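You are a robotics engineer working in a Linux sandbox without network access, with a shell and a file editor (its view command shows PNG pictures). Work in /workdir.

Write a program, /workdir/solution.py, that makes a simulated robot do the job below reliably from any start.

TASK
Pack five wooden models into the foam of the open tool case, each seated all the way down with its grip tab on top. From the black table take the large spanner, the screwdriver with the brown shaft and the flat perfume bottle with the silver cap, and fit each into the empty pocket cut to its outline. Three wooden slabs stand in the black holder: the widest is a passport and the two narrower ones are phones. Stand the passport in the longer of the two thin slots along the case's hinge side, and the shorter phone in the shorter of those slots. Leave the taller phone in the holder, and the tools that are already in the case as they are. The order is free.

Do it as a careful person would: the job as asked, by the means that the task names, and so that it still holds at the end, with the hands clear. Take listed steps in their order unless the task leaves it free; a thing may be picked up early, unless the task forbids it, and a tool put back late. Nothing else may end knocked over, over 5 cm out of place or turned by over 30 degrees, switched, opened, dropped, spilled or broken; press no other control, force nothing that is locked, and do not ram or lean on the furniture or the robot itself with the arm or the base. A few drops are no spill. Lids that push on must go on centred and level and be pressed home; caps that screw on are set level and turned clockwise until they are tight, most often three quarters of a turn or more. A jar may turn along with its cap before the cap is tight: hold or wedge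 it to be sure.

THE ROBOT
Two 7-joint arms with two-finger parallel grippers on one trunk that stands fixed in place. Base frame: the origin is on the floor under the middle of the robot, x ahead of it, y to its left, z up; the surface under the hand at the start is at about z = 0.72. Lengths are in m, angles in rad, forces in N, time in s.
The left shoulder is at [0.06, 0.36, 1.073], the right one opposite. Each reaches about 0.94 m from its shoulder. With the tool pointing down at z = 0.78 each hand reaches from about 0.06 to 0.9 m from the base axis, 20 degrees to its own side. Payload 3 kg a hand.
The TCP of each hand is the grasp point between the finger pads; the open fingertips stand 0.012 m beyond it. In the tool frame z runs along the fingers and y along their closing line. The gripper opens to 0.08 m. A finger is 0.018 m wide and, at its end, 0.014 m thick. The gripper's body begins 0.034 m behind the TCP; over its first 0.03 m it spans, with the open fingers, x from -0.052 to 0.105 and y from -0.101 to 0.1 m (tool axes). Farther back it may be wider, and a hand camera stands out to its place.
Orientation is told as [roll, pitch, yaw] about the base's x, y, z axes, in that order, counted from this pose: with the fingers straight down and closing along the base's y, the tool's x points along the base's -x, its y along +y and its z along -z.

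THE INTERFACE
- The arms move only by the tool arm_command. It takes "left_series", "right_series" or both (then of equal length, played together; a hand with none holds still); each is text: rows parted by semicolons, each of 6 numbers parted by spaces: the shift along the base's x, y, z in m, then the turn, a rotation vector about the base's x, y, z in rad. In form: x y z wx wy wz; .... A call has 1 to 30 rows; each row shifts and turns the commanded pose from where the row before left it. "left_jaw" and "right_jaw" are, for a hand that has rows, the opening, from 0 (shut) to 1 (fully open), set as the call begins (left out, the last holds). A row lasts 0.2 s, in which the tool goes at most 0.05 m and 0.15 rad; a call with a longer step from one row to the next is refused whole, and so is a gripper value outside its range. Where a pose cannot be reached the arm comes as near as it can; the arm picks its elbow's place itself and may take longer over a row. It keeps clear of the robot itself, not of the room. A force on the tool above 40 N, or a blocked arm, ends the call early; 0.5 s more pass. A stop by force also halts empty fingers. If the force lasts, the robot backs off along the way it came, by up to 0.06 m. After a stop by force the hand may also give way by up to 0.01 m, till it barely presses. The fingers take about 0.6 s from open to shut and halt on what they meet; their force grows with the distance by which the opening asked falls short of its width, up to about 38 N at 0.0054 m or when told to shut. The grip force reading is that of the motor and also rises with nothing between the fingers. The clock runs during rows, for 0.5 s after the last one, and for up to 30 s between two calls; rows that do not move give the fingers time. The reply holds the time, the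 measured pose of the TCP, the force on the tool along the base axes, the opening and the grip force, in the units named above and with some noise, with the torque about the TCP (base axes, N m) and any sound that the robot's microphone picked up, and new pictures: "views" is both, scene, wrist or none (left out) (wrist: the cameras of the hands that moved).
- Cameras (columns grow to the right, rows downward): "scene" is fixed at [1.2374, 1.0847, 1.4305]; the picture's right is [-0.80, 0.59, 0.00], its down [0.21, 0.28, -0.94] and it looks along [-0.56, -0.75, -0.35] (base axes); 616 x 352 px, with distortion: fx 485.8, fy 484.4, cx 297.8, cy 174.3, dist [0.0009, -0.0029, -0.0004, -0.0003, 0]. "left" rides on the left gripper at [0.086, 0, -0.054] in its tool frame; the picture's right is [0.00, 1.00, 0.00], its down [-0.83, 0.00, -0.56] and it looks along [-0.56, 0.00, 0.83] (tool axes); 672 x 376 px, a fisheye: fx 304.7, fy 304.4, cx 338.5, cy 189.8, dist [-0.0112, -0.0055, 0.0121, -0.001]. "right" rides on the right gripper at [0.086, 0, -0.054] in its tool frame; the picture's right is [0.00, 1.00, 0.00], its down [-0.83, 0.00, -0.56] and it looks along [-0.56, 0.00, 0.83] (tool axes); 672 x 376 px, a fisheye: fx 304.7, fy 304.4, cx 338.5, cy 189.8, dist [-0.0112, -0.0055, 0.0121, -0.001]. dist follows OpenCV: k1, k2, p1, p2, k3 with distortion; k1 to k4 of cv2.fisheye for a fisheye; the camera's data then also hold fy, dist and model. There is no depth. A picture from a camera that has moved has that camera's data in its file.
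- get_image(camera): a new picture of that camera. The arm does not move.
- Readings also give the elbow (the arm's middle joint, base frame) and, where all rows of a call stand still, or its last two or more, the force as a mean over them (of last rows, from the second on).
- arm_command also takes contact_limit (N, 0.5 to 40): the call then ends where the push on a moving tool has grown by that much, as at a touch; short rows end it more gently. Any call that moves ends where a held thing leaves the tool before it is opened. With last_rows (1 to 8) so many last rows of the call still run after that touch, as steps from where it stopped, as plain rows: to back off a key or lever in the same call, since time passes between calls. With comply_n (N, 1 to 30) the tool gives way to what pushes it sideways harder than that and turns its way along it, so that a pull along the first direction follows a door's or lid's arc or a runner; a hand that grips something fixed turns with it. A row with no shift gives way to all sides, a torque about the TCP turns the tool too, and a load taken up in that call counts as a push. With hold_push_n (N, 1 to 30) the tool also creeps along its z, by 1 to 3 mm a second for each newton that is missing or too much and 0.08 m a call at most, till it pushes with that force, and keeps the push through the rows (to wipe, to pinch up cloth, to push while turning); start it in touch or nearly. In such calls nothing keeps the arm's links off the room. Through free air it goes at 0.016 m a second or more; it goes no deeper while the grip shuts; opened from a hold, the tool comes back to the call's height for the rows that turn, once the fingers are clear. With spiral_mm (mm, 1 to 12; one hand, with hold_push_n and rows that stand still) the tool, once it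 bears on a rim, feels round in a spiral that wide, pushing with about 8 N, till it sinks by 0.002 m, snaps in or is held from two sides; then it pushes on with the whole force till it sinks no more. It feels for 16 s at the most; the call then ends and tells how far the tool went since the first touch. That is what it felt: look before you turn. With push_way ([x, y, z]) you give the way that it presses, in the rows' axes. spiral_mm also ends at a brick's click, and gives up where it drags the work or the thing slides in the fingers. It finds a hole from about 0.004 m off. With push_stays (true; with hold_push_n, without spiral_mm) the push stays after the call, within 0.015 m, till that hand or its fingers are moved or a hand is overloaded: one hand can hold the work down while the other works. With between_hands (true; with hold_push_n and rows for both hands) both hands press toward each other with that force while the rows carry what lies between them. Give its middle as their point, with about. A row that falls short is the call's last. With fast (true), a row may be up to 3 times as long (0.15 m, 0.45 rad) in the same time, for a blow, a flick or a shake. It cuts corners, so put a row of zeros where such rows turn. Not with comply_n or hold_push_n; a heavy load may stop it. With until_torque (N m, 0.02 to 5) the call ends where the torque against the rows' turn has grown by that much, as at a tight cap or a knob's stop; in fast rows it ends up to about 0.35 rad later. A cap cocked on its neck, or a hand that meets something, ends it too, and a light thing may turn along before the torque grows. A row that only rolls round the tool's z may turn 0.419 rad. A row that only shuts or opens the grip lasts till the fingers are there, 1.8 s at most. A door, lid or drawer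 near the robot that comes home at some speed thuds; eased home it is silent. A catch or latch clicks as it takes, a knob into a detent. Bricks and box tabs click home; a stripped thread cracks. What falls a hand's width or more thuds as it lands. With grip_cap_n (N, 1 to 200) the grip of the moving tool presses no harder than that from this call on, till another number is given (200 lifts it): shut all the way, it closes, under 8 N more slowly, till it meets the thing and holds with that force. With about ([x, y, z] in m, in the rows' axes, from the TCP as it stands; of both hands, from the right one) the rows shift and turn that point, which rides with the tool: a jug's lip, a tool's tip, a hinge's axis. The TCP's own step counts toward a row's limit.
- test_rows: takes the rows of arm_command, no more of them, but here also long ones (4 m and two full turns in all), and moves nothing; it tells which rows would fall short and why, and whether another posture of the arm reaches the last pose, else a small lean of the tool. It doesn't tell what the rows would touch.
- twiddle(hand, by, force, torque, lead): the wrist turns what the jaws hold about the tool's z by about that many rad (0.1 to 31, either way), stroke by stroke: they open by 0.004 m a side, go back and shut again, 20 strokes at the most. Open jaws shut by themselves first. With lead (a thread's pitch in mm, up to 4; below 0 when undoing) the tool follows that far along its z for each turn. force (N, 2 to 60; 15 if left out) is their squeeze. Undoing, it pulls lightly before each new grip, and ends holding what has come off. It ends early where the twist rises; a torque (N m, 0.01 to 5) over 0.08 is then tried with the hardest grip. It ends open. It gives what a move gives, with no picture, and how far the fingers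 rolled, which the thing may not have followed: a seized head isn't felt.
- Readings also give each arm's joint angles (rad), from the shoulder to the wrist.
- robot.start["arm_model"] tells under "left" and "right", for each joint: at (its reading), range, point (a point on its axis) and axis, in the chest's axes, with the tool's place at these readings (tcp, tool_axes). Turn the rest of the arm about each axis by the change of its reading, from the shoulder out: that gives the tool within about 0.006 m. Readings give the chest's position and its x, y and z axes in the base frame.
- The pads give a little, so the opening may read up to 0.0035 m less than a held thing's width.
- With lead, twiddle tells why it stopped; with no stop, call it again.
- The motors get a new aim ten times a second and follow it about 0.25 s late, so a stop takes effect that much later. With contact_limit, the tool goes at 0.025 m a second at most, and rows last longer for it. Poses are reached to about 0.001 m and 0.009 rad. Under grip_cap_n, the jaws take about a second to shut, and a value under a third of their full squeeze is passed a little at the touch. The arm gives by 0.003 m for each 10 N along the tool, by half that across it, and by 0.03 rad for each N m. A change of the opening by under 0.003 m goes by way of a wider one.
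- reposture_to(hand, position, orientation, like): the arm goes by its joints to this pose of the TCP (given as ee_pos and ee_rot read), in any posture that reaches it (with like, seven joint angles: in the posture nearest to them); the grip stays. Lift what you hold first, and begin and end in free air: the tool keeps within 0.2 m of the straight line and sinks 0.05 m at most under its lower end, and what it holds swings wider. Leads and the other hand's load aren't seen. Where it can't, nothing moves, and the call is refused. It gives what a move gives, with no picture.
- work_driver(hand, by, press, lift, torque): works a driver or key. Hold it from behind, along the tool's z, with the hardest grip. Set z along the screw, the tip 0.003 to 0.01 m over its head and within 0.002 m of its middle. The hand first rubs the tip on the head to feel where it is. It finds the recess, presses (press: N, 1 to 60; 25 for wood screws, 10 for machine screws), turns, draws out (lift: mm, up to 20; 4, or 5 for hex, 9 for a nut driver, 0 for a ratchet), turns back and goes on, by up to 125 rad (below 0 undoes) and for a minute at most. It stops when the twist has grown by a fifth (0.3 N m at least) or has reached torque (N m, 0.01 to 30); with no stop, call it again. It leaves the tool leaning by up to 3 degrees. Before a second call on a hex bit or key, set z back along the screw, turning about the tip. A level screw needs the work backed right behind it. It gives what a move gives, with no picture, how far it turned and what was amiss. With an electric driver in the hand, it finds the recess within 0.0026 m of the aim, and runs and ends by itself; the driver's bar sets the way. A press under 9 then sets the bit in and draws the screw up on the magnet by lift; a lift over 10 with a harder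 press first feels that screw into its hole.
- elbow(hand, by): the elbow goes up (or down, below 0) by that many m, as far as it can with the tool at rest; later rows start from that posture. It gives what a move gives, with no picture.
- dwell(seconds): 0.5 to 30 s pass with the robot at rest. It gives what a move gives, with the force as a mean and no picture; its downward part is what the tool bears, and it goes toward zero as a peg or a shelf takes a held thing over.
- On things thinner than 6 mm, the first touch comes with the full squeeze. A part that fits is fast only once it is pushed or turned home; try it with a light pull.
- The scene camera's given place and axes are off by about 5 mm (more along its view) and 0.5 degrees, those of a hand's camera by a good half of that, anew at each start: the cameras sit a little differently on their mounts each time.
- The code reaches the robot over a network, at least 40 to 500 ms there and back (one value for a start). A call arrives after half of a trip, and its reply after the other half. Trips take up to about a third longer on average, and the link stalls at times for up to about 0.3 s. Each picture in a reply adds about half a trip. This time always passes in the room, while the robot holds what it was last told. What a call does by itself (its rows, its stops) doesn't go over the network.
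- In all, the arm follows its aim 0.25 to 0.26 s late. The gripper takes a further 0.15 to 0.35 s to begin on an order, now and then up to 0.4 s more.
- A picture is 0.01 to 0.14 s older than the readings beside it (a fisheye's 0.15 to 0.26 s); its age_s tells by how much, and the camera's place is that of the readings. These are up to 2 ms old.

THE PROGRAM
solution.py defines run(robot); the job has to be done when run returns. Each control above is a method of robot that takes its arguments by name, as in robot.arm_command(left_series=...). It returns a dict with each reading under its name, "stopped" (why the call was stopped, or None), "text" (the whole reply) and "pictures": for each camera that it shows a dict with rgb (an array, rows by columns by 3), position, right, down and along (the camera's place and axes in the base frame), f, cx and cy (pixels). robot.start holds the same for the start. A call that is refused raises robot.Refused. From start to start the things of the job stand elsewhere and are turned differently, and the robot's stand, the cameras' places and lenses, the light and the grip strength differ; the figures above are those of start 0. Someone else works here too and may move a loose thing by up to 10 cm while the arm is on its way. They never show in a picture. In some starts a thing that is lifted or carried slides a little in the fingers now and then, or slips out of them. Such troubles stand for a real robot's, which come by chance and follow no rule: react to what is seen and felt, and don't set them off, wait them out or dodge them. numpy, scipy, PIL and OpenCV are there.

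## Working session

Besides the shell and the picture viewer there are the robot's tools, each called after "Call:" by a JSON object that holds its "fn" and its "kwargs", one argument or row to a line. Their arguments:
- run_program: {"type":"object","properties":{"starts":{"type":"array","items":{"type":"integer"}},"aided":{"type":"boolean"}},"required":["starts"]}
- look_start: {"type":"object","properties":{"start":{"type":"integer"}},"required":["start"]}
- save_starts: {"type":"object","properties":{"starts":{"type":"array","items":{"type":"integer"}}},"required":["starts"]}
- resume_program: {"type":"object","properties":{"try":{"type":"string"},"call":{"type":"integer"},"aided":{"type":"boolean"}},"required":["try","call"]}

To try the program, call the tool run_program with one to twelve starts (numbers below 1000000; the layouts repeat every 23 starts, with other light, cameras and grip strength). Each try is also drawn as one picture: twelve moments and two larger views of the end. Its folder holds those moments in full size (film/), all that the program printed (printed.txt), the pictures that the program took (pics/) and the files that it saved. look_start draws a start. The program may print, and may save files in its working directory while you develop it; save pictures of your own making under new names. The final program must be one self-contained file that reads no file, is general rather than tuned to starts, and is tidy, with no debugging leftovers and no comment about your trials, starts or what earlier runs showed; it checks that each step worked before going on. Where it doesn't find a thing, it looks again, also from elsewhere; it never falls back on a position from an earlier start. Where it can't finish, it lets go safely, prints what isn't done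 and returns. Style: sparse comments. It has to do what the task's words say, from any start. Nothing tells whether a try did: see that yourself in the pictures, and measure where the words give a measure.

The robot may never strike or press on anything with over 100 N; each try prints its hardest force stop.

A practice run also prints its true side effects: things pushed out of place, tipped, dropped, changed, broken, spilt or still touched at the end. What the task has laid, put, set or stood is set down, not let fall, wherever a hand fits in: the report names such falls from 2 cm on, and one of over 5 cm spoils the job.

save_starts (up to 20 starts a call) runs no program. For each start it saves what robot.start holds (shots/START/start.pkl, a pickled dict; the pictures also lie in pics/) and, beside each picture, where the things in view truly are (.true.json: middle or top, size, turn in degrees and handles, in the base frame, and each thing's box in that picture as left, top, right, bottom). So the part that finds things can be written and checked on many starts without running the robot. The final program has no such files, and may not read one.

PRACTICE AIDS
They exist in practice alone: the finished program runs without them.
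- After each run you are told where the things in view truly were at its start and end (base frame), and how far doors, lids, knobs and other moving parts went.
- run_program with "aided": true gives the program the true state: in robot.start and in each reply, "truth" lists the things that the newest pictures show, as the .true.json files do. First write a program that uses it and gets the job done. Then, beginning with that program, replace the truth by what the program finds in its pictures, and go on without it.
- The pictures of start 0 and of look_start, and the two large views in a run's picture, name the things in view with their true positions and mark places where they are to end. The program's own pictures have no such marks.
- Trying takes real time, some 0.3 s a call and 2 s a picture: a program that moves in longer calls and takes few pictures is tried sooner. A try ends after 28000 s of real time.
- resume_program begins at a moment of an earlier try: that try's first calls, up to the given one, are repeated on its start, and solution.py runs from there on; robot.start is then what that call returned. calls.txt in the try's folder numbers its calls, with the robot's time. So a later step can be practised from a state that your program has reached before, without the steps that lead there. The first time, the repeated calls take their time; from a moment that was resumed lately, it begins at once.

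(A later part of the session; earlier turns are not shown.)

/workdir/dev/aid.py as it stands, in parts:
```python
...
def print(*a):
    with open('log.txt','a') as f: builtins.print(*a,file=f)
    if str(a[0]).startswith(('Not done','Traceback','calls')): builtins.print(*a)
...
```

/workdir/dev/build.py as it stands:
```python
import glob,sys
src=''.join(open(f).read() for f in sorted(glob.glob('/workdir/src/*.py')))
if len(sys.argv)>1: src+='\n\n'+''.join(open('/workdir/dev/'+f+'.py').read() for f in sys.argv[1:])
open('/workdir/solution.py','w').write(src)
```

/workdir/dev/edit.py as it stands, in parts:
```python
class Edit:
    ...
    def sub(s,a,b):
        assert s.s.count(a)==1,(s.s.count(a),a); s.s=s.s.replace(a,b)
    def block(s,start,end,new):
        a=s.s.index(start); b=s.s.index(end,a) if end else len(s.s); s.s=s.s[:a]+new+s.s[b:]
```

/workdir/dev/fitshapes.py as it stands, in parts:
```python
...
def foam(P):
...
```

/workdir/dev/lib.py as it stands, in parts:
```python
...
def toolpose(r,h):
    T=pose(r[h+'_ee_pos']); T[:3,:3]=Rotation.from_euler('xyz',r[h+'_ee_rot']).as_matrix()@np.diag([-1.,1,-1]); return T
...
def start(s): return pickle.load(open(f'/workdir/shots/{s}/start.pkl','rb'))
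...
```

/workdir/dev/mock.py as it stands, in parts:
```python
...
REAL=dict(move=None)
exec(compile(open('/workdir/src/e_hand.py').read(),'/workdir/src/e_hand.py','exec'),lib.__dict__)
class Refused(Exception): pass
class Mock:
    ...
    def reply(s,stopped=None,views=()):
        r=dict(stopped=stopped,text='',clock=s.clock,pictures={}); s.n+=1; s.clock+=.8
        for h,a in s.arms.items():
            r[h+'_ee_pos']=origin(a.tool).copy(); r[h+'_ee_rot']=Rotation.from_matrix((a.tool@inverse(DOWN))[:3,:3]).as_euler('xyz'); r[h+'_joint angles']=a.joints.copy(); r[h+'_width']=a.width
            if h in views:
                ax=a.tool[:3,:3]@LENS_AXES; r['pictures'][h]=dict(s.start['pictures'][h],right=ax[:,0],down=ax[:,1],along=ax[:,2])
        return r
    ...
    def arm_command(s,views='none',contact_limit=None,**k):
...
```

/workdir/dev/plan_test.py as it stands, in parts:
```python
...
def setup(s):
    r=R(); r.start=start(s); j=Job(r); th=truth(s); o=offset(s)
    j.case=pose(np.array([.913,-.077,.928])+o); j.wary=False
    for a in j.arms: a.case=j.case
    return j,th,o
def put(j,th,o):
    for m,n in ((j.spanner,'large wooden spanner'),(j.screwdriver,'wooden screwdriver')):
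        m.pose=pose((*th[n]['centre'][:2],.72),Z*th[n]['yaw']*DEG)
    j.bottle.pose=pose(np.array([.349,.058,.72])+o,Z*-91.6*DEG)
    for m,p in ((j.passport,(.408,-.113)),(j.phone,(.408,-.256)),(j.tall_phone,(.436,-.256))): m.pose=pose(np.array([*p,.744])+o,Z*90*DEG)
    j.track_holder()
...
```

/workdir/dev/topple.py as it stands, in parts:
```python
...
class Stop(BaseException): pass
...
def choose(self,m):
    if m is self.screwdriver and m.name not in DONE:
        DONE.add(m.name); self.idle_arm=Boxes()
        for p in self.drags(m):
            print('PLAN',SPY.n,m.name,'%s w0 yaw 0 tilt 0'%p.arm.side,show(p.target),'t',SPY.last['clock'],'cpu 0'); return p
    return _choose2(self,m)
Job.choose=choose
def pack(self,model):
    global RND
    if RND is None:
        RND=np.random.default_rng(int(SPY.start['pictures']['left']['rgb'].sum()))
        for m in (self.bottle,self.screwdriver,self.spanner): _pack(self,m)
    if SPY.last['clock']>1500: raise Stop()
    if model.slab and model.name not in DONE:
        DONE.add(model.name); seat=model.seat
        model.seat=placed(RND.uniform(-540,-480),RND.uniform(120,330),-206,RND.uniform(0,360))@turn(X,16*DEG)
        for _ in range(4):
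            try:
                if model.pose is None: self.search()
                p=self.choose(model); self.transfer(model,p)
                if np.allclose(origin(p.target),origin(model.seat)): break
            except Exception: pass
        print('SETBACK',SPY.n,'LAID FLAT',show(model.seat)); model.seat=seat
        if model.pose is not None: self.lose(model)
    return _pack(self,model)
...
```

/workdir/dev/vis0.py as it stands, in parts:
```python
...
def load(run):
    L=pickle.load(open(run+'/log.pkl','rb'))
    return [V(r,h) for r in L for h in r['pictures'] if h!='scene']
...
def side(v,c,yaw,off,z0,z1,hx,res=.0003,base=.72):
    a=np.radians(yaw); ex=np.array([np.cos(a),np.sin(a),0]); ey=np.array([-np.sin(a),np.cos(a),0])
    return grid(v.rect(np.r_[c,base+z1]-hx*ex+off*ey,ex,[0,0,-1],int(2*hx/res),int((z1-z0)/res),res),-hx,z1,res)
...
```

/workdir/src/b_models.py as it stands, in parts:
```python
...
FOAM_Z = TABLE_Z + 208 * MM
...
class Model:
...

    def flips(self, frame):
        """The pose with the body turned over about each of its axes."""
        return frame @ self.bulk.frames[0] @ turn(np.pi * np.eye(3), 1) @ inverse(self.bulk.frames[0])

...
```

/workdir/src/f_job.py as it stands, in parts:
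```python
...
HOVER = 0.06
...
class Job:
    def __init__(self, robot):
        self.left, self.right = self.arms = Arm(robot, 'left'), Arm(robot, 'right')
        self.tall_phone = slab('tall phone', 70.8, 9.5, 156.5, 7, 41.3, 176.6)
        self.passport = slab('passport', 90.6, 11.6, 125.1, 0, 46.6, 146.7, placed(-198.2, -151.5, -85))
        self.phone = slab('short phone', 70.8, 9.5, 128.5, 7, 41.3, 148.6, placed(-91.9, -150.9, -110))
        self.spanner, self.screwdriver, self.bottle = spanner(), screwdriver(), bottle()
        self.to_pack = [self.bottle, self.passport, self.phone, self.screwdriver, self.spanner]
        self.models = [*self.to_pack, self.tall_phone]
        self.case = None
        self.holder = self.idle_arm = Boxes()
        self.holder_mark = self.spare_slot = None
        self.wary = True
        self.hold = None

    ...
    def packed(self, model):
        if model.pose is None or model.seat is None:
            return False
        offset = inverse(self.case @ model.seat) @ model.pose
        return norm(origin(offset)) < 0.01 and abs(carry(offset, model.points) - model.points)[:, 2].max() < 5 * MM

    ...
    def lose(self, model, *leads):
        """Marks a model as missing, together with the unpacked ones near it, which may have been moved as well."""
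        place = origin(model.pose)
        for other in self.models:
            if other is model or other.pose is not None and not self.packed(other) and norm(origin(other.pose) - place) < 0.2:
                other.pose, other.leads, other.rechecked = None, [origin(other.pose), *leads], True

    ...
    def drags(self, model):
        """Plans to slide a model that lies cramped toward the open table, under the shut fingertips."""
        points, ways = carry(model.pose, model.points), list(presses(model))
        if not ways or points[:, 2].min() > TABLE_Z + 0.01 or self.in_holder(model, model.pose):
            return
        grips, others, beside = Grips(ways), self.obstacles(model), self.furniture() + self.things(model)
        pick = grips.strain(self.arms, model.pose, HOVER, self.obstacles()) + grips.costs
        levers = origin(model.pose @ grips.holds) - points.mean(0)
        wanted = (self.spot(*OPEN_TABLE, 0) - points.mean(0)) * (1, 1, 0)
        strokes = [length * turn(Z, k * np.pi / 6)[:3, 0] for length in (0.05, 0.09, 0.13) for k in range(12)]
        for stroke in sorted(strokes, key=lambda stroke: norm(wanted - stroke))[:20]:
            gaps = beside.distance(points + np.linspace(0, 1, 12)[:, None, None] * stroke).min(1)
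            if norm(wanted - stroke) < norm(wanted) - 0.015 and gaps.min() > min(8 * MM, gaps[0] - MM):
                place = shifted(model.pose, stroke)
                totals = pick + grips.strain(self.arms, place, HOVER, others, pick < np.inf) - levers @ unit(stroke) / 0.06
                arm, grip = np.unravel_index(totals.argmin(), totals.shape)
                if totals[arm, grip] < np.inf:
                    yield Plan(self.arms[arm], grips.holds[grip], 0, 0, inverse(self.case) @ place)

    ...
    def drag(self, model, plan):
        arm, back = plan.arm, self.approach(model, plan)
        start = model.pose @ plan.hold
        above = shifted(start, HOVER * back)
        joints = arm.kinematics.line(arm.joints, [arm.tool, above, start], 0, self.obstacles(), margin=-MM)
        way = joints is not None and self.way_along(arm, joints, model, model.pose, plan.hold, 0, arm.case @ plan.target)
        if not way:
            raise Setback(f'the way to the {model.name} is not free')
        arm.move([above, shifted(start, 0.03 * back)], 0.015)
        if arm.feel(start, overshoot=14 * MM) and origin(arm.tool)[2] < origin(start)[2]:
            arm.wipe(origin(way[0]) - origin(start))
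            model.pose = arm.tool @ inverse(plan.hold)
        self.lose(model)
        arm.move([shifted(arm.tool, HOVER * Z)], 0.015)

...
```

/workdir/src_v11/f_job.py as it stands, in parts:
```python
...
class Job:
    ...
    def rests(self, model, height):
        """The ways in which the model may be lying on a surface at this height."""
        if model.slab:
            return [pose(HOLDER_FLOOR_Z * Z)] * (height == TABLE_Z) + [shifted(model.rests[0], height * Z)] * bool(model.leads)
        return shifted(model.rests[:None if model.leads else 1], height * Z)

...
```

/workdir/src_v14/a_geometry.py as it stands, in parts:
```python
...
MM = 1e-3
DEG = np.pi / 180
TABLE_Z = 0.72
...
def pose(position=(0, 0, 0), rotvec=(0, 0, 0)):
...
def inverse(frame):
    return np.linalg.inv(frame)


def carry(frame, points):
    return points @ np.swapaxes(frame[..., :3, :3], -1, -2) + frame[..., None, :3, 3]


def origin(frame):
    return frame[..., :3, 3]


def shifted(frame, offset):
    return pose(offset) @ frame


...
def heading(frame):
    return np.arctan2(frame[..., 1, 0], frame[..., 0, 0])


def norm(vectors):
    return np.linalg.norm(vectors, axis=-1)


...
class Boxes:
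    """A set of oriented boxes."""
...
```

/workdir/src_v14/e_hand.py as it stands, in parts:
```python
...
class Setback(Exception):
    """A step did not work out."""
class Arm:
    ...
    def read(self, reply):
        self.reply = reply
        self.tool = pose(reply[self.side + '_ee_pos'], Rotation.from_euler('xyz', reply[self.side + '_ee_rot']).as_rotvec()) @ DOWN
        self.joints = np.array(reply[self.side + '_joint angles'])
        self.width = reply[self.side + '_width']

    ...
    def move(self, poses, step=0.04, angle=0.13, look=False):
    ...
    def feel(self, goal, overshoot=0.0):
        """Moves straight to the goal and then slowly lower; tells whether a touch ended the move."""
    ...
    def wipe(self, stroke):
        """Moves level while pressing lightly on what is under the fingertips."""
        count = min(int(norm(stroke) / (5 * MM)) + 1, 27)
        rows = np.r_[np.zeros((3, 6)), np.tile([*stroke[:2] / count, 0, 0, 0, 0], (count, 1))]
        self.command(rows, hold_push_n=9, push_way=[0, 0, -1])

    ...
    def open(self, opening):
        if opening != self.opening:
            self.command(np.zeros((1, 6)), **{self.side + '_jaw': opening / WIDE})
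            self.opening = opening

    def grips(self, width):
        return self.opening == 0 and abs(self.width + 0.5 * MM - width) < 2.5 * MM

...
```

Call:
{"fn": "run_program", "kwargs": {
  "starts": [70,71,72,73],
  "aided": true
}}

```text
start 70: the program ran to its end; ended at 1666 s after 338 calls; force stops 0; side effects: none; picture: runs/018_start70/film.png
truly, at the start (base frame, m): large wooden spanner middle [0.427, 0.008, 0.738], turned -90.0 degrees; large spanner pocket top [0.738, -0.118, 0.912], turned 1.0 degrees; wooden screwdriver middle [0.353, 0.396, 0.746], turned -37.0 degrees; screwdriver pocket top [0.726, -0.045, 0.898], turned 180.0 degrees; wooden passport middle [0.358, -0.213, 0.817], turned -90.0 degrees; small wooden phone middle [0.358, -0.356, 0.818], turned -90.0 degrees; wooden perfume bottle middle [0.299, -0.042, 0.744], turned -73.0 degrees; perfume pocket top [0.656, -0.258, 0.904], turned -90.0 degrees; near stay link middle [0.541, -0.416, 1.077], turned to -0.0 degrees (shut 0.0, open 178.0); near stay arm middle [0.538, -0.294, 0.982], turned to -0.0 degrees (shut -4.0, open 175.0); near case latch middle [0.683, 0.076, 0.888], turned to 176.0 degrees (shut 0.0, open 176.0); large wooden phone middle [0.386, -0.356, 0.832], turned -90.0 degrees; slotted holder middle [0.37, -0.28, 0.759], turned -90.0 degrees
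truly, at the end (base frame, m): large wooden spanner middle [0.738, -0.118, 0.931], turned 0.0 degrees; large spanner pocket top [0.738, -0.118, 0.912], turned 1.0 degrees; wooden screwdriver middle [0.726, -0.044, 0.925], turned 180.0 degrees; screwdriver pocket top [0.726, -0.045, 0.898], turned 180.0 degrees; wooden passport middle [0.332, 0.128, 0.726], turned 155.0 degrees; small wooden phone middle [0.372, 0.005, 0.732], turned -172.0 degrees; wooden perfume bottle middle [0.656, -0.255, 0.928], turned 92.0 degrees; perfume pocket top [0.656, -0.258, 0.904], turned -90.0 degrees; near case latch middle [0.683, 0.076, 0.888], turned to 176.0 degrees (shut 0.0, open 176.0); wooden torch middle [0.993, -0.045, 0.921], turned 180.0 degrees; near stay link middle [0.541, -0.416, 1.077], turned to -0.0 degrees (shut 0.0, open 178.0); tool case middle [0.863, -0.177, 0.855], turned -90.0 degrees; perfume bottle cap middle [0.656, -0.292, 0.916], turned 90.0 degrees; far case latch middle [1.043, 0.076, 0.888], turned to 176.0 degrees (shut 0.0, open 176.0); near stay arm middle [0.538, -0.294, 0.982], turned to -0.0 degrees (shut -4.0, open 175.0); large wooden claw hammer middle [1.048, -0.211, 0.93], turned -90.0 degrees
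truly, parts that move: near stay link turns from 0 (shut) to 178 (open) degrees: -0 at the start, -0 to -0 on the way, -0 at the end; near stay arm turns from -4 (shut) to 175 (open) degrees: -0 at the start, -0 to -0 on the way, -0 at the end; near case latch turns from 0 (shut) to 176 (open) degrees: 176 at the start, 176 to 176 on the way, 176 at the end; tool case lid turns from 0 (shut) to 94 (open) degrees: 93.9 at the start, 93.9 to 93.9 on the way, 93.9 at the end; far case latch turns from 0 (shut) to 176 (open) degrees: 176 at the start, 176 to 176 on the way, 176 at the end
calls 338 pictures 193 cpu 617 clock 1666.0 wall 2567 per call/s/pic [1.58 0.63 1.48]

start 71: the program ran to its end; ended at 1558 s after 287 calls; force stops 0; side effects: none; picture: runs/018_start71/film.png
truly, at the start (base frame, m): large wooden spanner middle [0.353, 0.188, 0.738], turned 2.0 degrees; large spanner pocket top [0.788, -0.018, 0.912], turned 1.0 degrees; wooden screwdriver middle [0.365, 0.45, 0.746], turned -127.0 degrees; screwdriver pocket top [0.776, 0.055, 0.898], turned 180.0 degrees; wooden passport middle [0.408, -0.113, 0.817], turned -90.0 degrees; small wooden phone middle [0.408, -0.256, 0.818], turned -90.0 degrees; wooden perfume bottle middle [0.349, 0.058, 0.744], turned -73.0 degrees; perfume pocket top [0.706, -0.158, 0.904], turned -90.0 degrees; near stay link middle [0.592, -0.316, 1.077], turned to -0.0 degrees (shut 0.0, open 178.0); near stay arm middle [0.588, -0.194, 0.982], turned to -0.0 degrees (shut -4.0, open 175.0); near case latch middle [0.733, 0.176, 0.888], turned to 176.0 degrees (shut 0.0, open 176.0); large wooden phone middle [0.436, -0.256, 0.832], turned -90.0 degrees; tool case lid middle [0.913, -0.429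, 1.197], turned to 93.9 degrees (shut 0.0, open 94.0)
truly, at the end (base frame, m): large wooden spanner middle [0.788, -0.018, 0.931], turned 1.0 degrees; large spanner pocket top [0.788, -0.018, 0.912], turned 1.0 degrees; wooden screwdriver middle [0.776, 0.055, 0.925], turned -180.0 degrees; screwdriver pocket top [0.776, 0.055, 0.898], turned 180.0 degrees; wooden passport middle [0.423, 0.239, 0.726], turned -23.0 degrees; small wooden phone middle [0.37, 0.097, 0.725], turned 148.0 degrees; wooden perfume bottle middle [0.707, -0.154, 0.928], turned 91.0 degrees; perfume pocket top [0.706, -0.158, 0.904], turned -90.0 degrees; near stay arm middle [0.588, -0.194, 0.982], turned to -0.0 degrees (shut -4.0, open 175.0); near stay link middle [0.592, -0.316, 1.077], turned to -0.0 degrees (shut 0.0, open 178.0); perfume bottle cap middle [0.707, -0.191, 0.916], turned 90.0 degrees; tool case middle [0.913, -0.077, 0.855], turned -90.0 degrees; near case latch middle [0.733, 0.176, 0.888], turned to 176.0 degrees (shut 0.0, open 176.0); tool case lid middle [0.913, -0.429, 1.197], turned to 93.9 degrees (shut 0.0, open 94.0); wooden torch middle [1.043, 0.055, 0.921], turned 180.0 degrees
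truly, parts that move: near stay link turns from 0 (shut) to 178 (open) degrees: -0 at the start, -0 to -0 on the way, -0 at the end; near stay arm turns from -4 (shut) to 175 (open) degrees: -0 at the start, -0 to -0 on the way, -0 at the end; near case latch turns from 0 (shut) to 176 (open) degrees: 176 at the start, 176 to 176 on the way, 176 at the end; tool case lid turns from 0 (shut) to 94 (open) degrees: 93.9 at the start, 93.9 to 93.9 on the way, 93.9 at the end; far case latch turns from 0 (shut) to 176 (open) degrees: 176 at the start, 176 to 176 on the way, 176 at the end
calls 287 pictures 185 cpu 577 clock 1558.2 wall 2377 per call/s/pic [1.5  0.64 1.61]

start 72: the program ran to its end; ended at 1252 s after 329 calls; force stops 10, the hardest at 40 N; side effects: none; picture: runs/018_start72/film.png
truly, at the start (base frame, m): large wooden spanner middle [0.432, 0.201, 0.738], turned -77.0 degrees; large spanner pocket top [0.738, -0.018, 0.912], turned 1.0 degrees; wooden screwdriver middle [0.296, 0.23, 0.746], turned -84.0 degrees; screwdriver pocket top [0.726, 0.055, 0.898], turned 180.0 degrees; wooden passport middle [0.358, -0.112, 0.817], turned -90.0 degrees; small wooden phone middle [0.358, -0.256, 0.818], turned -90.0 degrees; wooden perfume bottle middle [0.299, 0.059, 0.744], turned -73.0 degrees; perfume pocket top [0.657, -0.158, 0.904], turned -90.0 degrees; near stay link middle [0.542, -0.316, 1.077], turned to -0.0 degrees (shut 0.0, open 178.0); near stay arm middle [0.538, -0.194, 0.982], turned to -0.0 degrees (shut -4.0, open 175.0); near case latch middle [0.683, 0.176, 0.888], turned to 176.0 degrees (shut 0.0, open 176.0); large wooden phone middle [0.386, -0.256, 0.832], turned -90.0 degrees; slotted holder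 middle [0.37, -0.18, 0.759], turned -90.0 degrees; wooden torch middle [0.993, 0.056, 0.921], turned 180.0 degrees
truly, at the end (base frame, m): large wooden spanner middle [0.738, -0.017, 0.931], turned 1.0 degrees; large spanner pocket top [0.738, -0.018, 0.912], turned 1.0 degrees; wooden screwdriver middle [0.726, 0.056, 0.925], turned 180.0 degrees; screwdriver pocket top [0.726, 0.055, 0.898], turned -180.0 degrees; wooden passport middle [0.664, -0.228, 0.917], turned 180.0 degrees; small wooden phone middle [0.771, -0.228, 0.893], turned 0.0 degrees; wooden perfume bottle middle [0.656, -0.154, 0.928], turned 92.0 degrees; perfume pocket top [0.657, -0.158, 0.904], turned -90.0 degrees; near stay link middle [0.542, -0.316, 1.077], turned to -0.0 degrees (shut 0.0, open 178.0)
truly, parts that move: near stay link turns from 0 (shut) to 178 (open) degrees: -0 at the start, -0 to -0 on the way, -0 at the end; near stay arm turns from -4 (shut) to 175 (open) degrees: -0 at the start, -0 to -0 on the way, -0 at the end; near case latch turns from 0 (shut) to 176 (open) degrees: 176 at the start, 176 to 176 on the way, 176 at the end; tool case lid turns from 0 (shut) to 94 (open) degrees: 93.9 at the start, 93.9 to 93.9 on the way, 93.9 at the end; far case latch turns from 0 (shut) to 176 (open) degrees: 176 at the start, 176 to 176 on the way, 176 at the end; far stay arm turns from -4 (shut) to 175 (open) degrees: -0 at the start, -0 to -0 on the way, -0 at the end
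calls 329 pictures 120 cpu 339 clock 1251.6 wall 1946 per call/s/pic [1.3  0.67 2.4 ]

start 73: the program ran to its end; ended at 1650 s after 323 calls; force stops 0; side effects: none; picture: runs/018_start73/film.png
truly, at the start (base frame, m): large wooden spanner middle [0.469, -0.088, 0.738], turned -93.0 degrees; large spanner pocket top [0.738, -0.118, 0.912], turned 1.0 degrees; wooden screwdriver middle [0.303, 0.278, 0.746], turned 165.0 degrees; screwdriver pocket top [0.726, -0.045, 0.898], turned 180.0 degrees; wooden passport middle [0.358, -0.213, 0.817], turned -90.0 degrees; small wooden phone middle [0.358, -0.356, 0.818], turned -90.0 degrees; wooden perfume bottle middle [0.299, -0.042, 0.744], turned -73.0 degrees; perfume pocket top [0.656, -0.258, 0.904], turned -90.0 degrees; near stay link middle [0.541, -0.416, 1.077], turned to -0.0 degrees (shut 0.0, open 178.0); near stay arm middle [0.538, -0.294, 0.982], turned to -0.0 degrees (shut -4.0, open 175.0); large wooden phone middle [0.386, -0.356, 0.832], turned -90.0 degrees; near case latch middle [0.683, 0.076, 0.888], turned to 176.0 degrees (shut 0.0, open 176.0); slotted holder middle [0.37, -0.28, 0.759], turned -90.0 degrees
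truly, at the end (base frame, m): large wooden spanner middle [0.739, -0.118, 0.931], turned 1.0 degrees; large spanner pocket top [0.738, -0.118, 0.912], turned 1.0 degrees; wooden screwdriver middle [0.726, -0.045, 0.925], turned -180.0 degrees; screwdriver pocket top [0.726, -0.045, 0.898], turned 180.0 degrees; wooden passport middle [0.355, 0.103, 0.726], turned -137.0 degrees; small wooden phone middle [0.434, 0.083, 0.735], turned -147.0 degrees; wooden perfume bottle middle [0.657, -0.254, 0.928], turned 92.0 degrees; near stay link middle [0.541, -0.416, 1.077], turned to -0.0 degrees (shut 0.0, open 178.0); near case latch middle [0.683, 0.076, 0.888], turned to 176.0 degrees (shut 0.0, open 176.0); near stay arm middle [0.538, -0.294, 0.982], turned to -0.0 degrees (shut -4.0, open 175.0); perfume bottle cap middle [0.657, -0.291, 0.916], turned 90.0 degrees; tool case middle [0.863, -0.177, 0.855], turned -90.0 degrees; wooden torch middle [0.993, -0.045, 0.921], turned 180.0 degrees; large wooden phone middle [0.386, -0.356, 0.832], turned -90.0 degrees
truly, parts that move: near stay link turns from 0 (shut) to 178 (open) degrees: -0 at the start, -0 to -0 on the way, -0 at the end; near stay arm turns from -4 (shut) to 175 (open) degrees: -0 at the start, -0 to -0 on the way, -0 at the end; near case latch turns from 0 (shut) to 176 (open) degrees: 176 at the start, 176 to 176 on the way, 176 at the end; tool case lid turns from 0 (shut) to 94 (open) degrees: 93.9 at the start, 93.9 to 93.9 on the way, 93.9 at the end
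calls 323 pictures 181 cpu 636 clock 1650.1 wall 2522 per call/s/pic [1.68 0.64 1.17]
```

```bash
cd /workdir && python dev/build.py && for s in 70 71 73; do echo == $s; awk '/LAID/{f=1} f' runs/018_start$s/log.txt | grep -E "^FOUND|^SETBACK|^PLAN" | cut -c1-215 | sed 's/true-est/te/; s/\[\([0-9.]*, \)\{4,\}/[../' | head -9; done; echo == 72; awk '/LAID/{f=1} f' runs/018_start72/log.txt | grep -E "^FOUND|^SETBACK|^PLAN|STOP" | cut -c1-170 | sed 's/\[\([0-9.]*, \)\{4,\}/[../' | head -24
```

```text
== 70
SETBACK 149 LAID FLAT (-520.2 152.5 -206.0|16.0 0.0 155.4)
FOUND 153 3 0.72 passport (346.7 -19.6 724.9|-90.5 0.2 -24.6) [..0.93] te [-0.2 -1.1  1.8] yaw 155.0 tilt 90
PLAN 153 passport right w0 yaw 270 tilt 55 (-560.1 237.1 -203.1|-90.5 0.2 -24.9) t 480.6 cpu 13
FOUND 167 3 0.72 passport (302.6 60.5 725.4|90.3 0.5 155.1) [..0.92] te [-0.4 -0.   0.9] yaw 155.0 tilt 90
SETBACK 167 NO PLAN passport (-559.2 239.2 -202.6|90.3 0.5 154.9) cpu 13
PLAN 167 short phone left w41 yaw 270 tilt -20 (-500.0 257.0 -206.0|16.0 0.0 15.9) t 545.8 cpu 3
SETBACK 178 stopped in row 9 (left hand): the held thing left the tool; the commanded pose is now the measured o
FOUND 184 3 0.72 rt phone (355.8 -354.5 744.1|0.0 0.0 90.2) [..0.36] te [ 0.2 -0.5 -0.4] yaw -90.0 tilt 0
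FOUND 184 3 0.72 ll phone (386.0 -355.8 744.1|0.0 0.0 90.1) [..0.21] te [-0.  -0.2 -0.4] yaw -90.0 tilt 0
== 71
SETBACK 100 LAID FLAT (-527.2 230.1 -206.0|16.0 0.0 156.6)
FOUND 105 3 0.72 passport (394.8 170.8 725.2|90.4 0.0 156.8) [..0.94] te [-0.6 -0.2  1.3] yaw -23.0 tilt 90
SETBACK 105 NO PLAN passport (-520.2 243.3 -202.8|90.5 0.0 157.3) cpu 15
PLAN 105 short phone left w41 yaw 270 tilt -20 (-494.0 242.2 -206.0|16.0 0.0 -29.5) t 315.6 cpu 3
SETBACK 123 LAID FLAT (-494.0 242.2 -206.0|16.0 0.0 -29.5)
FOUND 127 3 0.72 passport None [..0.48] 
FOUND 127 3 0.72 rt phone None [..0.36] 
FOUND 130 3 0.72 passport None [..0.47] 
FOUND 130 3 0.72 rt phone None [..0.28] 
== 73
SETBACK 135 LAID FLAT (-533.0 159.5 -206.0|16.0 0.0 33.6)
FOUND 139 3 0.72 passport (331.7 -12.9 725.8|90.5 -0.2 43.0) [..0.97] te [0.2 0.5 0.9] yaw -137.0 tilt 90
PLAN 139 passport left w0 yaw 270 tilt -47 (-532.7 290.6 -202.3|90.5 -0.2 43.4) t 433.1 cpu 14
FOUND 152 3 0.72 passport (330.2 112.7 725.7|90.5 0.4 43.0) [..0.99] te [-0.2 -0.   1. ] yaw -137.0 tilt 90
PLAN 152 passport right w0 yaw 88 tilt 13 (-559.5 329.4 -202.4|90.5 0.4 43.3) t 492.7 cpu 14
FOUND 167 3 0.72 passport (306.7 155.5 726.2|90.7 0.1 42.9) [..0.98] te [-0.6  0.2  0.7] yaw -137.0 tilt 90
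SETBACK 167 NO PLAN passport (-558.1 328.9 -201.9|90.7 0.1 43.3) cpu 15
PLAN 167 short phone left w41 yaw 270 tilt -20 (-486.5 301.8 -206.0|16.0 0.0 40.5) t 559.7 cpu 3
SETBACK 186 LAID FLAT (-486.5 301.8 -206.0|16.0 0.0 40.5)
== 72
SETBACK 97 LAID FLAT (-528.4 281.9 -206.0|16.0 0.0 -27.0)
FOUND 102 3 0.72 passport (327.9 197.1 724.9|-89.9 0.5 152.7) [..0.95,
PLAN 102 passport left w47 yaw 270 tilt 80 (-504.6 -36.7 -185.1|0.0 0.0 -90.0) t 320.0 cpu 9
PLAN 121 passport right w7 yaw 180 tilt 5 (-198.2 -151.5 -85.0|-0.0 0.0 -0.0) t 384.3 cpu 3
PLAN 137 short phone left w41 yaw 270 tilt -20 (-500.9 137.5 -206.0|16.0 0.0 52.6) t 430.4 cpu 3
SETBACK 156 LAID FLAT (-500.9 137.5 -206.0|16.0 0.0 52.6)
FOUND 160 3 0.72 rt phone (363.1 60.2 723.5|-90.0 -0.9 -127.6) [..1.0] true-est [-0.9  0.2  1.6] yaw
PLAN 160 short phone right w0 yaw 271 tilt 68 (-560.9 252.3 -205.0|-90.0 -0.9 -128.0) t 493.4 cpu 17
   STOP 168 stopped in row 5 (right hand): the force on the tool passed its limit at 40 N (the reading [0.3304, 0.5594, 1.2203] [0.3933, 0.061, 0.7424]
FOUND 174 3 0.72 rt phone (362.3 61.9 723.8|-90.0 -0.9 -127.3) [..1.0] true-est [-0.3  0.1  1.3] yaw -
PLAN 174 short phone right w0 yaw 271 tilt 67 (-561.7 254.1 -204.8|-90.0 -0.9 -127.8) t 564.5 cpu 17
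   STOP 180 stopped in row 5 (right hand): the force on the tool passed its limit at 40 N (the reading [0.3288, 0.5591, 1.219] [0.3932, 0.0607, 0.7424]
FOUND 186 3 0.72 rt phone (362.1 61.8 724.0|90.1 0.9 52.9) [..1.0] true-est [-0.4 -0.1  1.2] yaw -127
PLAN 186 short phone right w0 yaw 91 tilt 67 (-561.9 254.0 -204.6|90.1 0.8 52.5) t 631.9 cpu 15
   STOP 192 stopped in row 5 (right hand): the force on the tool passed its limit at 40 N (the reading [0.3282, 0.5602, 1.2177] [0.3939, 0.0533, 0.7426]
FOUND 198 3 0.72 rt phone (361.7 61.9 723.2|-90.0 -0.9 -126.9) [..1.0] true-est [-1.2  0.7  1.8] yaw
PLAN 198 short phone right w0 yaw 271 tilt 67 (-562.3 254.0 -205.3|-90.0 -0.8 -127.3) t 697.6 cpu 16
   STOP 205 stopped in row 5 (right hand): the force on the tool passed its limit at 40 N (the reading [0.329, 0.5604, 1.2195] [0.3931, 0.0613, 0.7421]
FOUND 211 3 0.72 rt phone (360.5 61.9 724.0|90.1 0.9 53.4) [..1.0] true-est [-0.1  0.4  1.1] yaw -127.
PLAN 211 short phone right w0 yaw 91 tilt 67 (-563.5 254.0 -204.6|90.0 0.9 53.0) t 763.1 cpu 16
   STOP 217 stopped in row 6 (right hand): the force on the tool passed its limit at 40 N (the reading [0.3292, 0.5617, 1.2193] [0.3915, 0.059, 0.7423]
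FOUND 223 3 0.72 rt phone (358.1 67.0 724.0|-90.1 -0.9 -126.1) [..0.99] true-est [-0.1 -0.2  1.
PLAN 223 short phone right w0 yaw 271 tilt 66 (-566.8 259.2 -204.6|-90.1 -0.9 -126.6) t 835.5 cpu 17
   STOP 230 stopped in row 5 (right hand): the force on the tool passed its limit at 40 N (the reading [0.3308, 0.5606, 1.22] [0.3889, 0.0664, 0.7424]
```

```bash
cd /workdir && export OMP_NUM_THREADS=1 && grep -E "w0|STOP|feel" runs/018_start72/log.txt | sed -n '1,4p;12,18p' | cut -c1-150; grep -E "^PLAN|STOP" runs/018_start72/log.txt | tail -12 | cut -c1-140; python - <<'E'
import sys; sys.path.insert(0,'dev')
from lib import *
for run in ('018_start72','018_start70','018_start73','016_start58','016_start55','016_start82'):
    L=pickle.load(open(f'runs/{run}/log.pkl','rb')); txt=open(f'runs/{run}/log.txt').read().split('\n')
    for l in txt:
        if l.startswith('PLAN') and ' w0 ' in l:
            n=int(l.split()[1]); h='left' if ' left ' in l else 'right'
            r=next(r for r in L if r.get('call',0)>n); T=toolpose(r,h)
            print(run,n,l.split()[2],h,'tool z',T[:3,2],'pos',origin(T),'target',l[l.index('('):l.index('|')])
E
```

```text
   feel 34 True 0.0 0.6 0.1 -0.1 -0.2 0.3 [-0.5, 0.5, -0.3]
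PLAN 36 screwdriver right w0 yaw 0 tilt 0 (-520.5 283.6 -208.2|0.0 0.0 -84.7) t 137.2 cpu 0
   feel 41 True 0.8 1.2 -0.5 -0.2 0.1 0.3 [-0.6, 0.5, 0.0]
   feel 63 True -0.1 -0.4 0.2 0.1 -0.6 0.2 [-0.4, -0.6, -0.1]
   STOP 168 stopped in row 5 (right hand): the force on the tool passed its limit at 40 N (the reading [0.3304, 0.5594, 1.2203] [0.3933, 0.061, 0.7424
PLAN 174 short phone right w0 yaw 271 tilt 67 (-561.7 254.1 -204.8|-90.0 -0.9 -127.8) t 564.5 cpu 17
   feel 179 True 0.1 -0.1 0.6 0.1 0.3 -0.2 [1.0, -0.7, 0.8]
   STOP 180 stopped in row 5 (right hand): the force on the tool passed its limit at 40 N (the reading [0.3288, 0.5591, 1.219] [0.3932, 0.0607, 0.7424
PLAN 186 short phone right w0 yaw 91 tilt 67 (-561.9 254.0 -204.6|90.1 0.8 52.5) t 631.9 cpu 15
   feel 191 True 0.2 0.7 0.4 -0.1 -0.0 0.2 [0.3, -3.8, 11.5]
   STOP 192 stopped in row 5 (right hand): the force on the tool passed its limit at 40 N (the reading [0.3282, 0.5602, 1.2177] [0.3939, 0.0533, 0.742
   STOP 217 stopped in row 6 (right hand): the force on the tool passed its limit at 40 N (the reading [0.3292, 0.5617, 1.2193] [0.3915, 0.0
PLAN 223 short phone right w0 yaw 271 tilt 66 (-566.8 259.2 -204.6|-90.1 -0.9 -126.6) t 835.5 cpu 17
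   STOP 230 stopped in row 5 (right hand): the force on the tool passed its limit at 40 N (the reading [0.3308, 0.5606, 1.22] [0.3889, 0.066
PLAN 236 short phone right w0 yaw 271 tilt -54 (-567.3 259.7 -204.4|90.1 0.9 53.4) t 901.2 cpu 14
   STOP 242 stopped in row 3 (right hand): the force on the tool passed its limit at 40 N (the reading [0.3297, 0.5611, 1.2201] [0.3799, 0.0
PLAN 248 short phone right w0 yaw 271 tilt 66 (-566.8 260.1 -204.4|-90.2 -0.9 -126.3) t 957.2 cpu 14
   STOP 254 stopped in row 3 (right hand): the force on the tool passed its limit at 40 N (the reading [0.3306, 0.5602, 1.2194] [0.3896, 0.0
PLAN 260 short phone right w0 yaw 271 tilt 66 (-566.8 259.8 -204.7|-90.1 -0.8 -126.3) t 1017.2 cpu 13
   STOP 266 stopped in row 5 (right hand): the force on the tool passed its limit at 40 N (the reading [0.3295, 0.5606, 1.2202] [0.3881, 0.0
PLAN 272 short phone right w71 yaw 270 tilt 80 (-594.3 237.2 -203.2|-90.0 0.0 -120.0) t 1076.0 cpu 10
PLAN 290 short phone left w71 yaw 270 tilt 80 (-504.6 -33.1 -184.7|0.0 -0.0 -90.6) t 1133.0 cpu 10
PLAN 307 short phone right w7 yaw 180 tilt -0 (-91.9 -150.9 -110.0|0.0 0.0 -0.0) t 1189.0 cpu 2
018_start72 36 screwdriver right tool z [-0. -0. -1.] pos [0.3  0.25 0.83] target (-520.5 283.6 -208.2
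018_start72 160 short right tool z [-0.    0.01 -1.  ] pos [0.39 0.06 0.81] target (-560.9 252.3 -205.0
018_start72 174 short right tool z [ 0. -0. -1.] pos [0.39 0.06 0.81] target (-561.7 254.1 -204.8
018_start72 186 short right tool z [-0.    0.01 -1.  ] pos [0.4  0.05 0.81] target (-561.9 254.0 -204.6
018_start72 198 short right tool z [-0.01  0.   -1.  ] pos [0.39 0.06 0.81] target (-562.3 254.0 -205.3
018_start72 211 short right tool z [-0.    0.01 -1.  ] pos [0.39 0.05 0.81] target (-563.5 254.0 -204.6
018_start72 223 short right tool z [-0. -0. -1.] pos [0.39 0.07 0.81] target (-566.8 259.2 -204.6
018_start72 236 short right tool z [-0.  0. -1.] pos [0.38 0.07 0.81] target (-567.3 259.7 -204.4
018_start72 248 short right tool z [ 0. -0. -1.] pos [0.39 0.07 0.8 ] target (-566.8 260.1 -204.4
018_start72 260 short right tool z [-0.  0. -1.] pos [0.39 0.07 0.81] target (-566.8 259.8 -204.7
018_start70 37 screwdriver right tool z [ 0.13  0.22 -0.97] pos [0.37 0.39 0.83] target (-506.5 443.4 -208.3
018_start70 153 passport right tool z [-0. -0. -1.] pos [0.36 0.06 0.81] target (-560.1 237.1 -203.1
018_start73 37 screwdriver right tool z [ 0.01  0.   -1.  ] pos [0.32 0.26 0.83] target (-562.2 323.2 -207.9
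018_start73 139 passport left tool z [-0. -0. -1.] pos [ 0.37 -0.03  0.81] target (-532.7 290.6 -202.3
018_start73 152 passport right tool z [ 0.   -0.01 -1.  ] pos [0.35 0.1  0.81] target (-559.5 329.4 -202.4
016_start58 120 large left tool z [ 0.  0. -1.] pos [0.44 0.04 0.81] target (-499.0 316.1 -208.8
016_start55 127 large right tool z [-0.  0. -1.] pos [0.46 0.15 0.81] target (-494.3 267.7 -208.1
016_start82 199 large right tool z [ 0.  0. -1.] pos [0.39 0.04 0.81] target (-501.5 225.4 -209.3
```

```bash
cd /workdir && sed -n 165,169p runs/018_start72/calls.txt && cat > solution.py <<'E'
import numpy as np
def run(robot):
    def go(label, rows, **k):
        r = robot.arm_command(right_series=';'.join(' '.join('%.5f' % v for v in [*row, 0, 0, 0]) for row in rows), **k)
        t = [x['centre'] for x in r.get('truth') or [] if x.get('name') == 'small wooden phone']
        print(label, r['right_ee_pos'], r['right_force'], r['right_ft_torque'], (r['stopped'] or '')[:330], t)
        return r
    print(robot.start['right_ee_pos'], robot.start['right_force'])
    d = np.array([-0.0025, 0.0043, 0])
    go('hold9 still', [(0, 0, 0)] * 3, hold_push_n=9, push_way=[0, 0, -1])
    go('hold9 move', [d] * 6, hold_push_n=9, push_way=[0, 0, -1], views='wrist')
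    for depth in (0.0015, 0.003):
        go('up', [(0, 0, 0.01)])
        go('feel', [(0, 0, -0.0015)] * 20, contact_limit=5)
        go('press %.4f' % depth, [(0, 0, -depth), (0, 0, 0), (0, 0, 0), (0, 0, 0)])
        go(' move', [d] * 4, contact_limit=20)
        go(' move', [d] * 4, contact_limit=20, views='wrist')
    go('up', [(0, 0, 0.02)] * 2, views='wrist')
E
```

```text
165 532.5 s arm_command
166 533.9 s arm_command
167 537.1 s arm_command
168 538.7 s arm_command
169 540.1 s arm_command
```

Call:
{"fn": "resume_program", "kwargs": {
  "try": "018_start72",
  "call": 167,
  "aided": true
}}

```text
start 72: the program ran to its end; ended at 553 s after 13 calls; force stops 6, the hardest at 40 N; side effects: none; picture: runs/019_start72/film.png
truly, at the start (base frame, m): large wooden spanner middle [0.432, 0.201, 0.738], turned -77.0 degrees; large spanner pocket top [0.738, -0.018, 0.912], turned 1.0 degrees; wooden screwdriver middle [0.296, 0.23, 0.746], turned -84.0 degrees; screwdriver pocket top [0.726, 0.055, 0.898], turned 180.0 degrees; wooden passport middle [0.358, -0.112, 0.817], turned -90.0 degrees; small wooden phone middle [0.358, -0.256, 0.818], turned -90.0 degrees; wooden perfume bottle middle [0.299, 0.059, 0.744], turned -73.0 degrees; perfume pocket top [0.657, -0.158, 0.904], turned -90.0 degrees; near stay link middle [0.542, -0.316, 1.077], turned to -0.0 degrees (shut 0.0, open 178.0); near stay arm middle [0.538, -0.194, 0.982], turned to -0.0 degrees (shut -4.0, open 175.0); near case latch middle [0.683, 0.176, 0.888], turned to 176.0 degrees (shut 0.0, open 176.0); large wooden phone middle [0.386, -0.256, 0.832], turned -90.0 degrees; slotted holder middle [0.37, -0.18, 0.759], turned -90.0 degrees; wooden torch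 middle [0.993, 0.056, 0.921], turned 180.0 degrees
truly, at the end (base frame, m): large wooden spanner middle [0.737, -0.017, 0.931], turned 0.0 degrees; large spanner pocket top [0.738, -0.018, 0.912], turned 1.0 degrees; wooden screwdriver middle [0.726, 0.055, 0.925], turned 180.0 degrees; screwdriver pocket top [0.726, 0.055, 0.898], turned -180.0 degrees; wooden passport middle [0.29, 0.124, 0.726], turned -27.0 degrees; small wooden phone middle [0.424, 0.017, 0.725], turned -124.0 degrees; wooden perfume bottle middle [0.657, -0.154, 0.928], turned 92.0 degrees; perfume pocket top [0.657, -0.158, 0.904], turned -90.0 degrees; slotted holder middle [0.37, -0.18, 0.759], turned -90.0 degrees; near case latch middle [0.683, 0.176, 0.888], turned to 176.0 degrees (shut 0.0, open 176.0); large wooden phone middle [0.386, -0.256, 0.832], turned -90.0 degrees; near stay arm middle [0.538, -0.194, 0.982], turned to -0.0 degrees (shut -4.0, open 175.0); perfume bottle cap middle [0.657, -0.191, 0.916], turned 90.0 degrees
truly, parts that move: near stay link turns from 0 (shut) to 178 (open) degrees: -0 at the start, -0 to -0 on the way, -0 at the end; near stay arm turns from -4 (shut) to 175 (open) degrees: -0 at the start, -0 to -0 on the way, -0 at the end; near case latch turns from 0 (shut) to 176 (open) degrees: 176 at the start, 176 to 176 on the way, 176 at the end; tool case lid turns from 0 (shut) to 94 (open) degrees: 93.9 at the start, 93.9 to 93.9 on the way, 93.9 at the end; far case latch turns from 0 (shut) to 176 (open) degrees: 176 at the start, 176 to 176 on the way, 176 at the end
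still [0.394, 0.0592, 0.742] [1.5, -0.7, 8.0] [-0.07, -0.05, 0.0]  [[0.423, 0.015, 0.725]]
hold9 move [0.3936, 0.0605, 0.7424] [-0.5, 0.4, 0.9] [-0.05, -0.02, -0.02] stopped in row 2 (right hand): the force on the tool passed its limit at 40 N (the readings are from after the stop); the commanded pose is now the measured one [[0.423, 0.016, 0.725]]
up [0.3935, 0.0604, 0.7519] [0.9, -0.6, 0.9] [0.0, 0.02, -0.04]  [[0.423, 0.016, 0.725]]
feel [0.3939, 0.0613, 0.7423] [-0.3, 0.2, 0.0] [0.04, -0.01, 0.01] stopped in row 10 (right hand): the force on the tool passed its limit at 40 N (the readings are from after the stop); the commanded pose is now the measured one [[0.423, 0.016, 0.725]]
press 0.0015 [0.3942, 0.0614, 0.7421] [0.1, -0.7, 1.6] [-0.01, 0.01, -0.02]  [[0.423, 0.016, 0.725]]
 move [0.3938, 0.0613, 0.7421] [-0.2, 0.6, 3.4] [0.03, -0.02, 0.02] stopped in row 1 (right hand): the force on the tool changed by as much as was asked; the commanded pose now lies on the row's line, as far along as the tool got [[0.424, 0.016, 0.725]]
 move [0.3935, 0.0604, 0.7422] [-0.1, -0.2, 0.2] [-0.01, 0.0, 0.0] stopped in row 2 (right hand): the force on the tool passed its limit at 40 N (the readings are from after the stop); the commanded pose is now the measured one [[0.424, 0.016, 0.725]]
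up [0.3942, 0.0611, 0.7531] [0.5, -1.1, -0.4] [-0.04, -0.02, 0.03]  [[0.424, 0.016, 0.725]]
feel [0.3951, 0.0616, 0.7423] [0.0, 0.3, 0.6] [-0.01, 0.01, 0.02] stopped in row 11 (right hand): the force on the tool changed by as much as was asked; the commanded pose now lies on the row's line, as far along as the tool got [[0.424, 0.016, 0.725]]
press 0.0030 [0.3941, 0.0604, 0.742] [-0.9, 1.0, 1.0] [-0.01, 0.01, 0.0] stopped in row 4 (right hand): the force on the tool passed its limit at 40 N (the readings are from after the stop); the commanded pose is now the measured one [[0.424, 0.016, 0.725]]
 move [0.391, 0.0672, 0.7423] [-0.6, 0.9, 0.4] [-0.02, -0.02, -0.02] stopped in row 3 (right hand): the force on the tool passed its limit at 40 N (the readings are from after the stop); the commanded pose is now the measured one [[0.424, 0.016, 0.725]]
 move [0.387, 0.076, 0.7423] [-0.1, -0.6, 0.5] [-0.01, 0.02, 0.0] stopped in row 4 (right hand): the force on the tool passed its limit at 40 N (the readings are from after the stop); the commanded pose is now the measured one [[0.424, 0.017, 0.725]]
up [0.3865, 0.0762, 0.7818] [-0.9, -0.1, -0.5] [-0.04, 0.02, 0.02]  [[0.424, 0.017, 0.725]]
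```

```bash
cd /workdir && export OMP_NUM_THREADS=1 && python dev/build.py && cat > dev/t31.py <<'E'
from plan_test import *
def case(s,p,e,exact):
    j,th,o=setup(s); put(j,th,o)
    for m in (j.bottle,j.spanner,j.screwdriver): m.pose=j.case@m.seat
    m=j.passport; m.pose=j.case@pose(np.multiply(p,MM),Rotation.from_euler('xyz',np.multiply(e,DEG)).as_rotvec())
    if exact: m.pose=pose((*carry(m.pose,m.middle[None])[0,:2],TABLE_Z),Z*heading(m.pose))@m.rests[0]
    out=[]
    for _ in range(4):
        p=j.choose(m)
        if p is None: out.append('NONE'); break
        m.pose=j.case@p.target; out.append(p.arm.side[0]+'w%.0f'%(p.width*1e3))
        if j.packed(m): break
    print(s,exact,*out,flush=True)
k=int(sys.argv[1])
case(2,(-520.2,243.3,-202.8),(90.5,0,157.3),k); case(1,(-559.2,239.2,-202.6),(90.3,.5,154.9),k); case(4,(-558.1,328.9,-201.9),(90.7,.1,43.3),k)
E
python dev/t31.py 0 & python dev/t31.py 1; wait
```

```text
2 1 lw47 rw7
2 0 NONE
1 1 lw47 rw7
1 0 NONE
4 0 NONE
4 1 lw47 lw47 rw7
```

```bash
cd /workdir && export OMP_NUM_THREADS=1 && python - <<'E'
import sys; sys.path.insert(0,'dev')
from edit import Edit
with Edit('src/b_models.py') as e:
    e.sub('''    def flips(self''','''    def settled(self, frame):
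        """The pose made exact, if it is nearly one of the ways to lie on the table or the foam."""
        x, y, _ = carry(frame, self.middle[None])[0]
        for height, rest in itertools.product((TABLE_Z, FOAM_Z), self.rests):
            exact = pose((x, y, height), Z * heading(frame)) @ rest
            if abs(carry(exact, self.points) - carry(frame, self.points)).max() < 3.5 * MM:
                return exact
        return frame

    def flips(self''')
with Edit('src/e_hand.py') as e:
    e.sub('"""Moves level while pressing lightly on what is under the fingertips."""','"""Moves level while pressing lightly on what is under the fingertips; tells whether it got through."""')
    e.sub("push_way=[0, 0, -1])\n","push_way=[0, 0, -1])\n        return not self.reply['stopped']\n")
with Edit('src/f_job.py') as e:
    e.sub('''        self.idle_arm = Boxes()
        usual, every''','''        self.idle_arm, model.pose = Boxes(), model.settled(model.pose)
        usual, every''')
    e.sub('''        levers = origin(model.pose''','''        pick += 2 * sum(norm(origin(failure.hold) - origin(grips.holds)) < 0.03 for failure in model.failures)
        levers = origin(model.pose''')
    e.block("        if arm.feel(start, overshoot=14","    def pack(self",'''        on_top = arm.feel(start, overshoot=14 * MM) and origin(arm.tool)[2] < origin(start)[2]
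        slid = on_top and arm.wipe(origin(way[0]) - origin(start))
        model.pose = arm.tool @ inverse(plan.hold)
        self.lose(model)
        arm.move([shifted(arm.tool, HOVER * Z)], 0.015)
        if not slid:
            model.failures.append(plan)
            raise Setback(f'the {model.name} does not slide')

''')
with Edit('dev/topple.py') as e:
    e.sub("    if model.slab and model.name not in DONE:","    if model is self.phone and not self.packed(self.passport): raise Stop()\n    if model.slab and model.name not in DONE:")
E
(python dev/t31.py 0 & python dev/mock.py 12 0.003 4 | tail -3; wait) && python dev/build.py aid topple
```

```text
2 0 lw47 rw7
1 0 lw47 rw7
4 0 lw47 lw47 rw7
PLAN  spanner left w0 yaw 130 tilt -0 at [60. -5. -4.] -> STAGE (-497.6 321.0 -208.0 | 0.00 0.00 -130.00) t254 cpu11
PLAN  spanner right w7 yaw 0 tilt -0 at [-0.  0. -6.] -> seat t297 cpu3
END [12, 0.003, 4] [1, 1, 1, 1, 1] calls 118 clock 347 slips 0 hits 0 cpu 62
```

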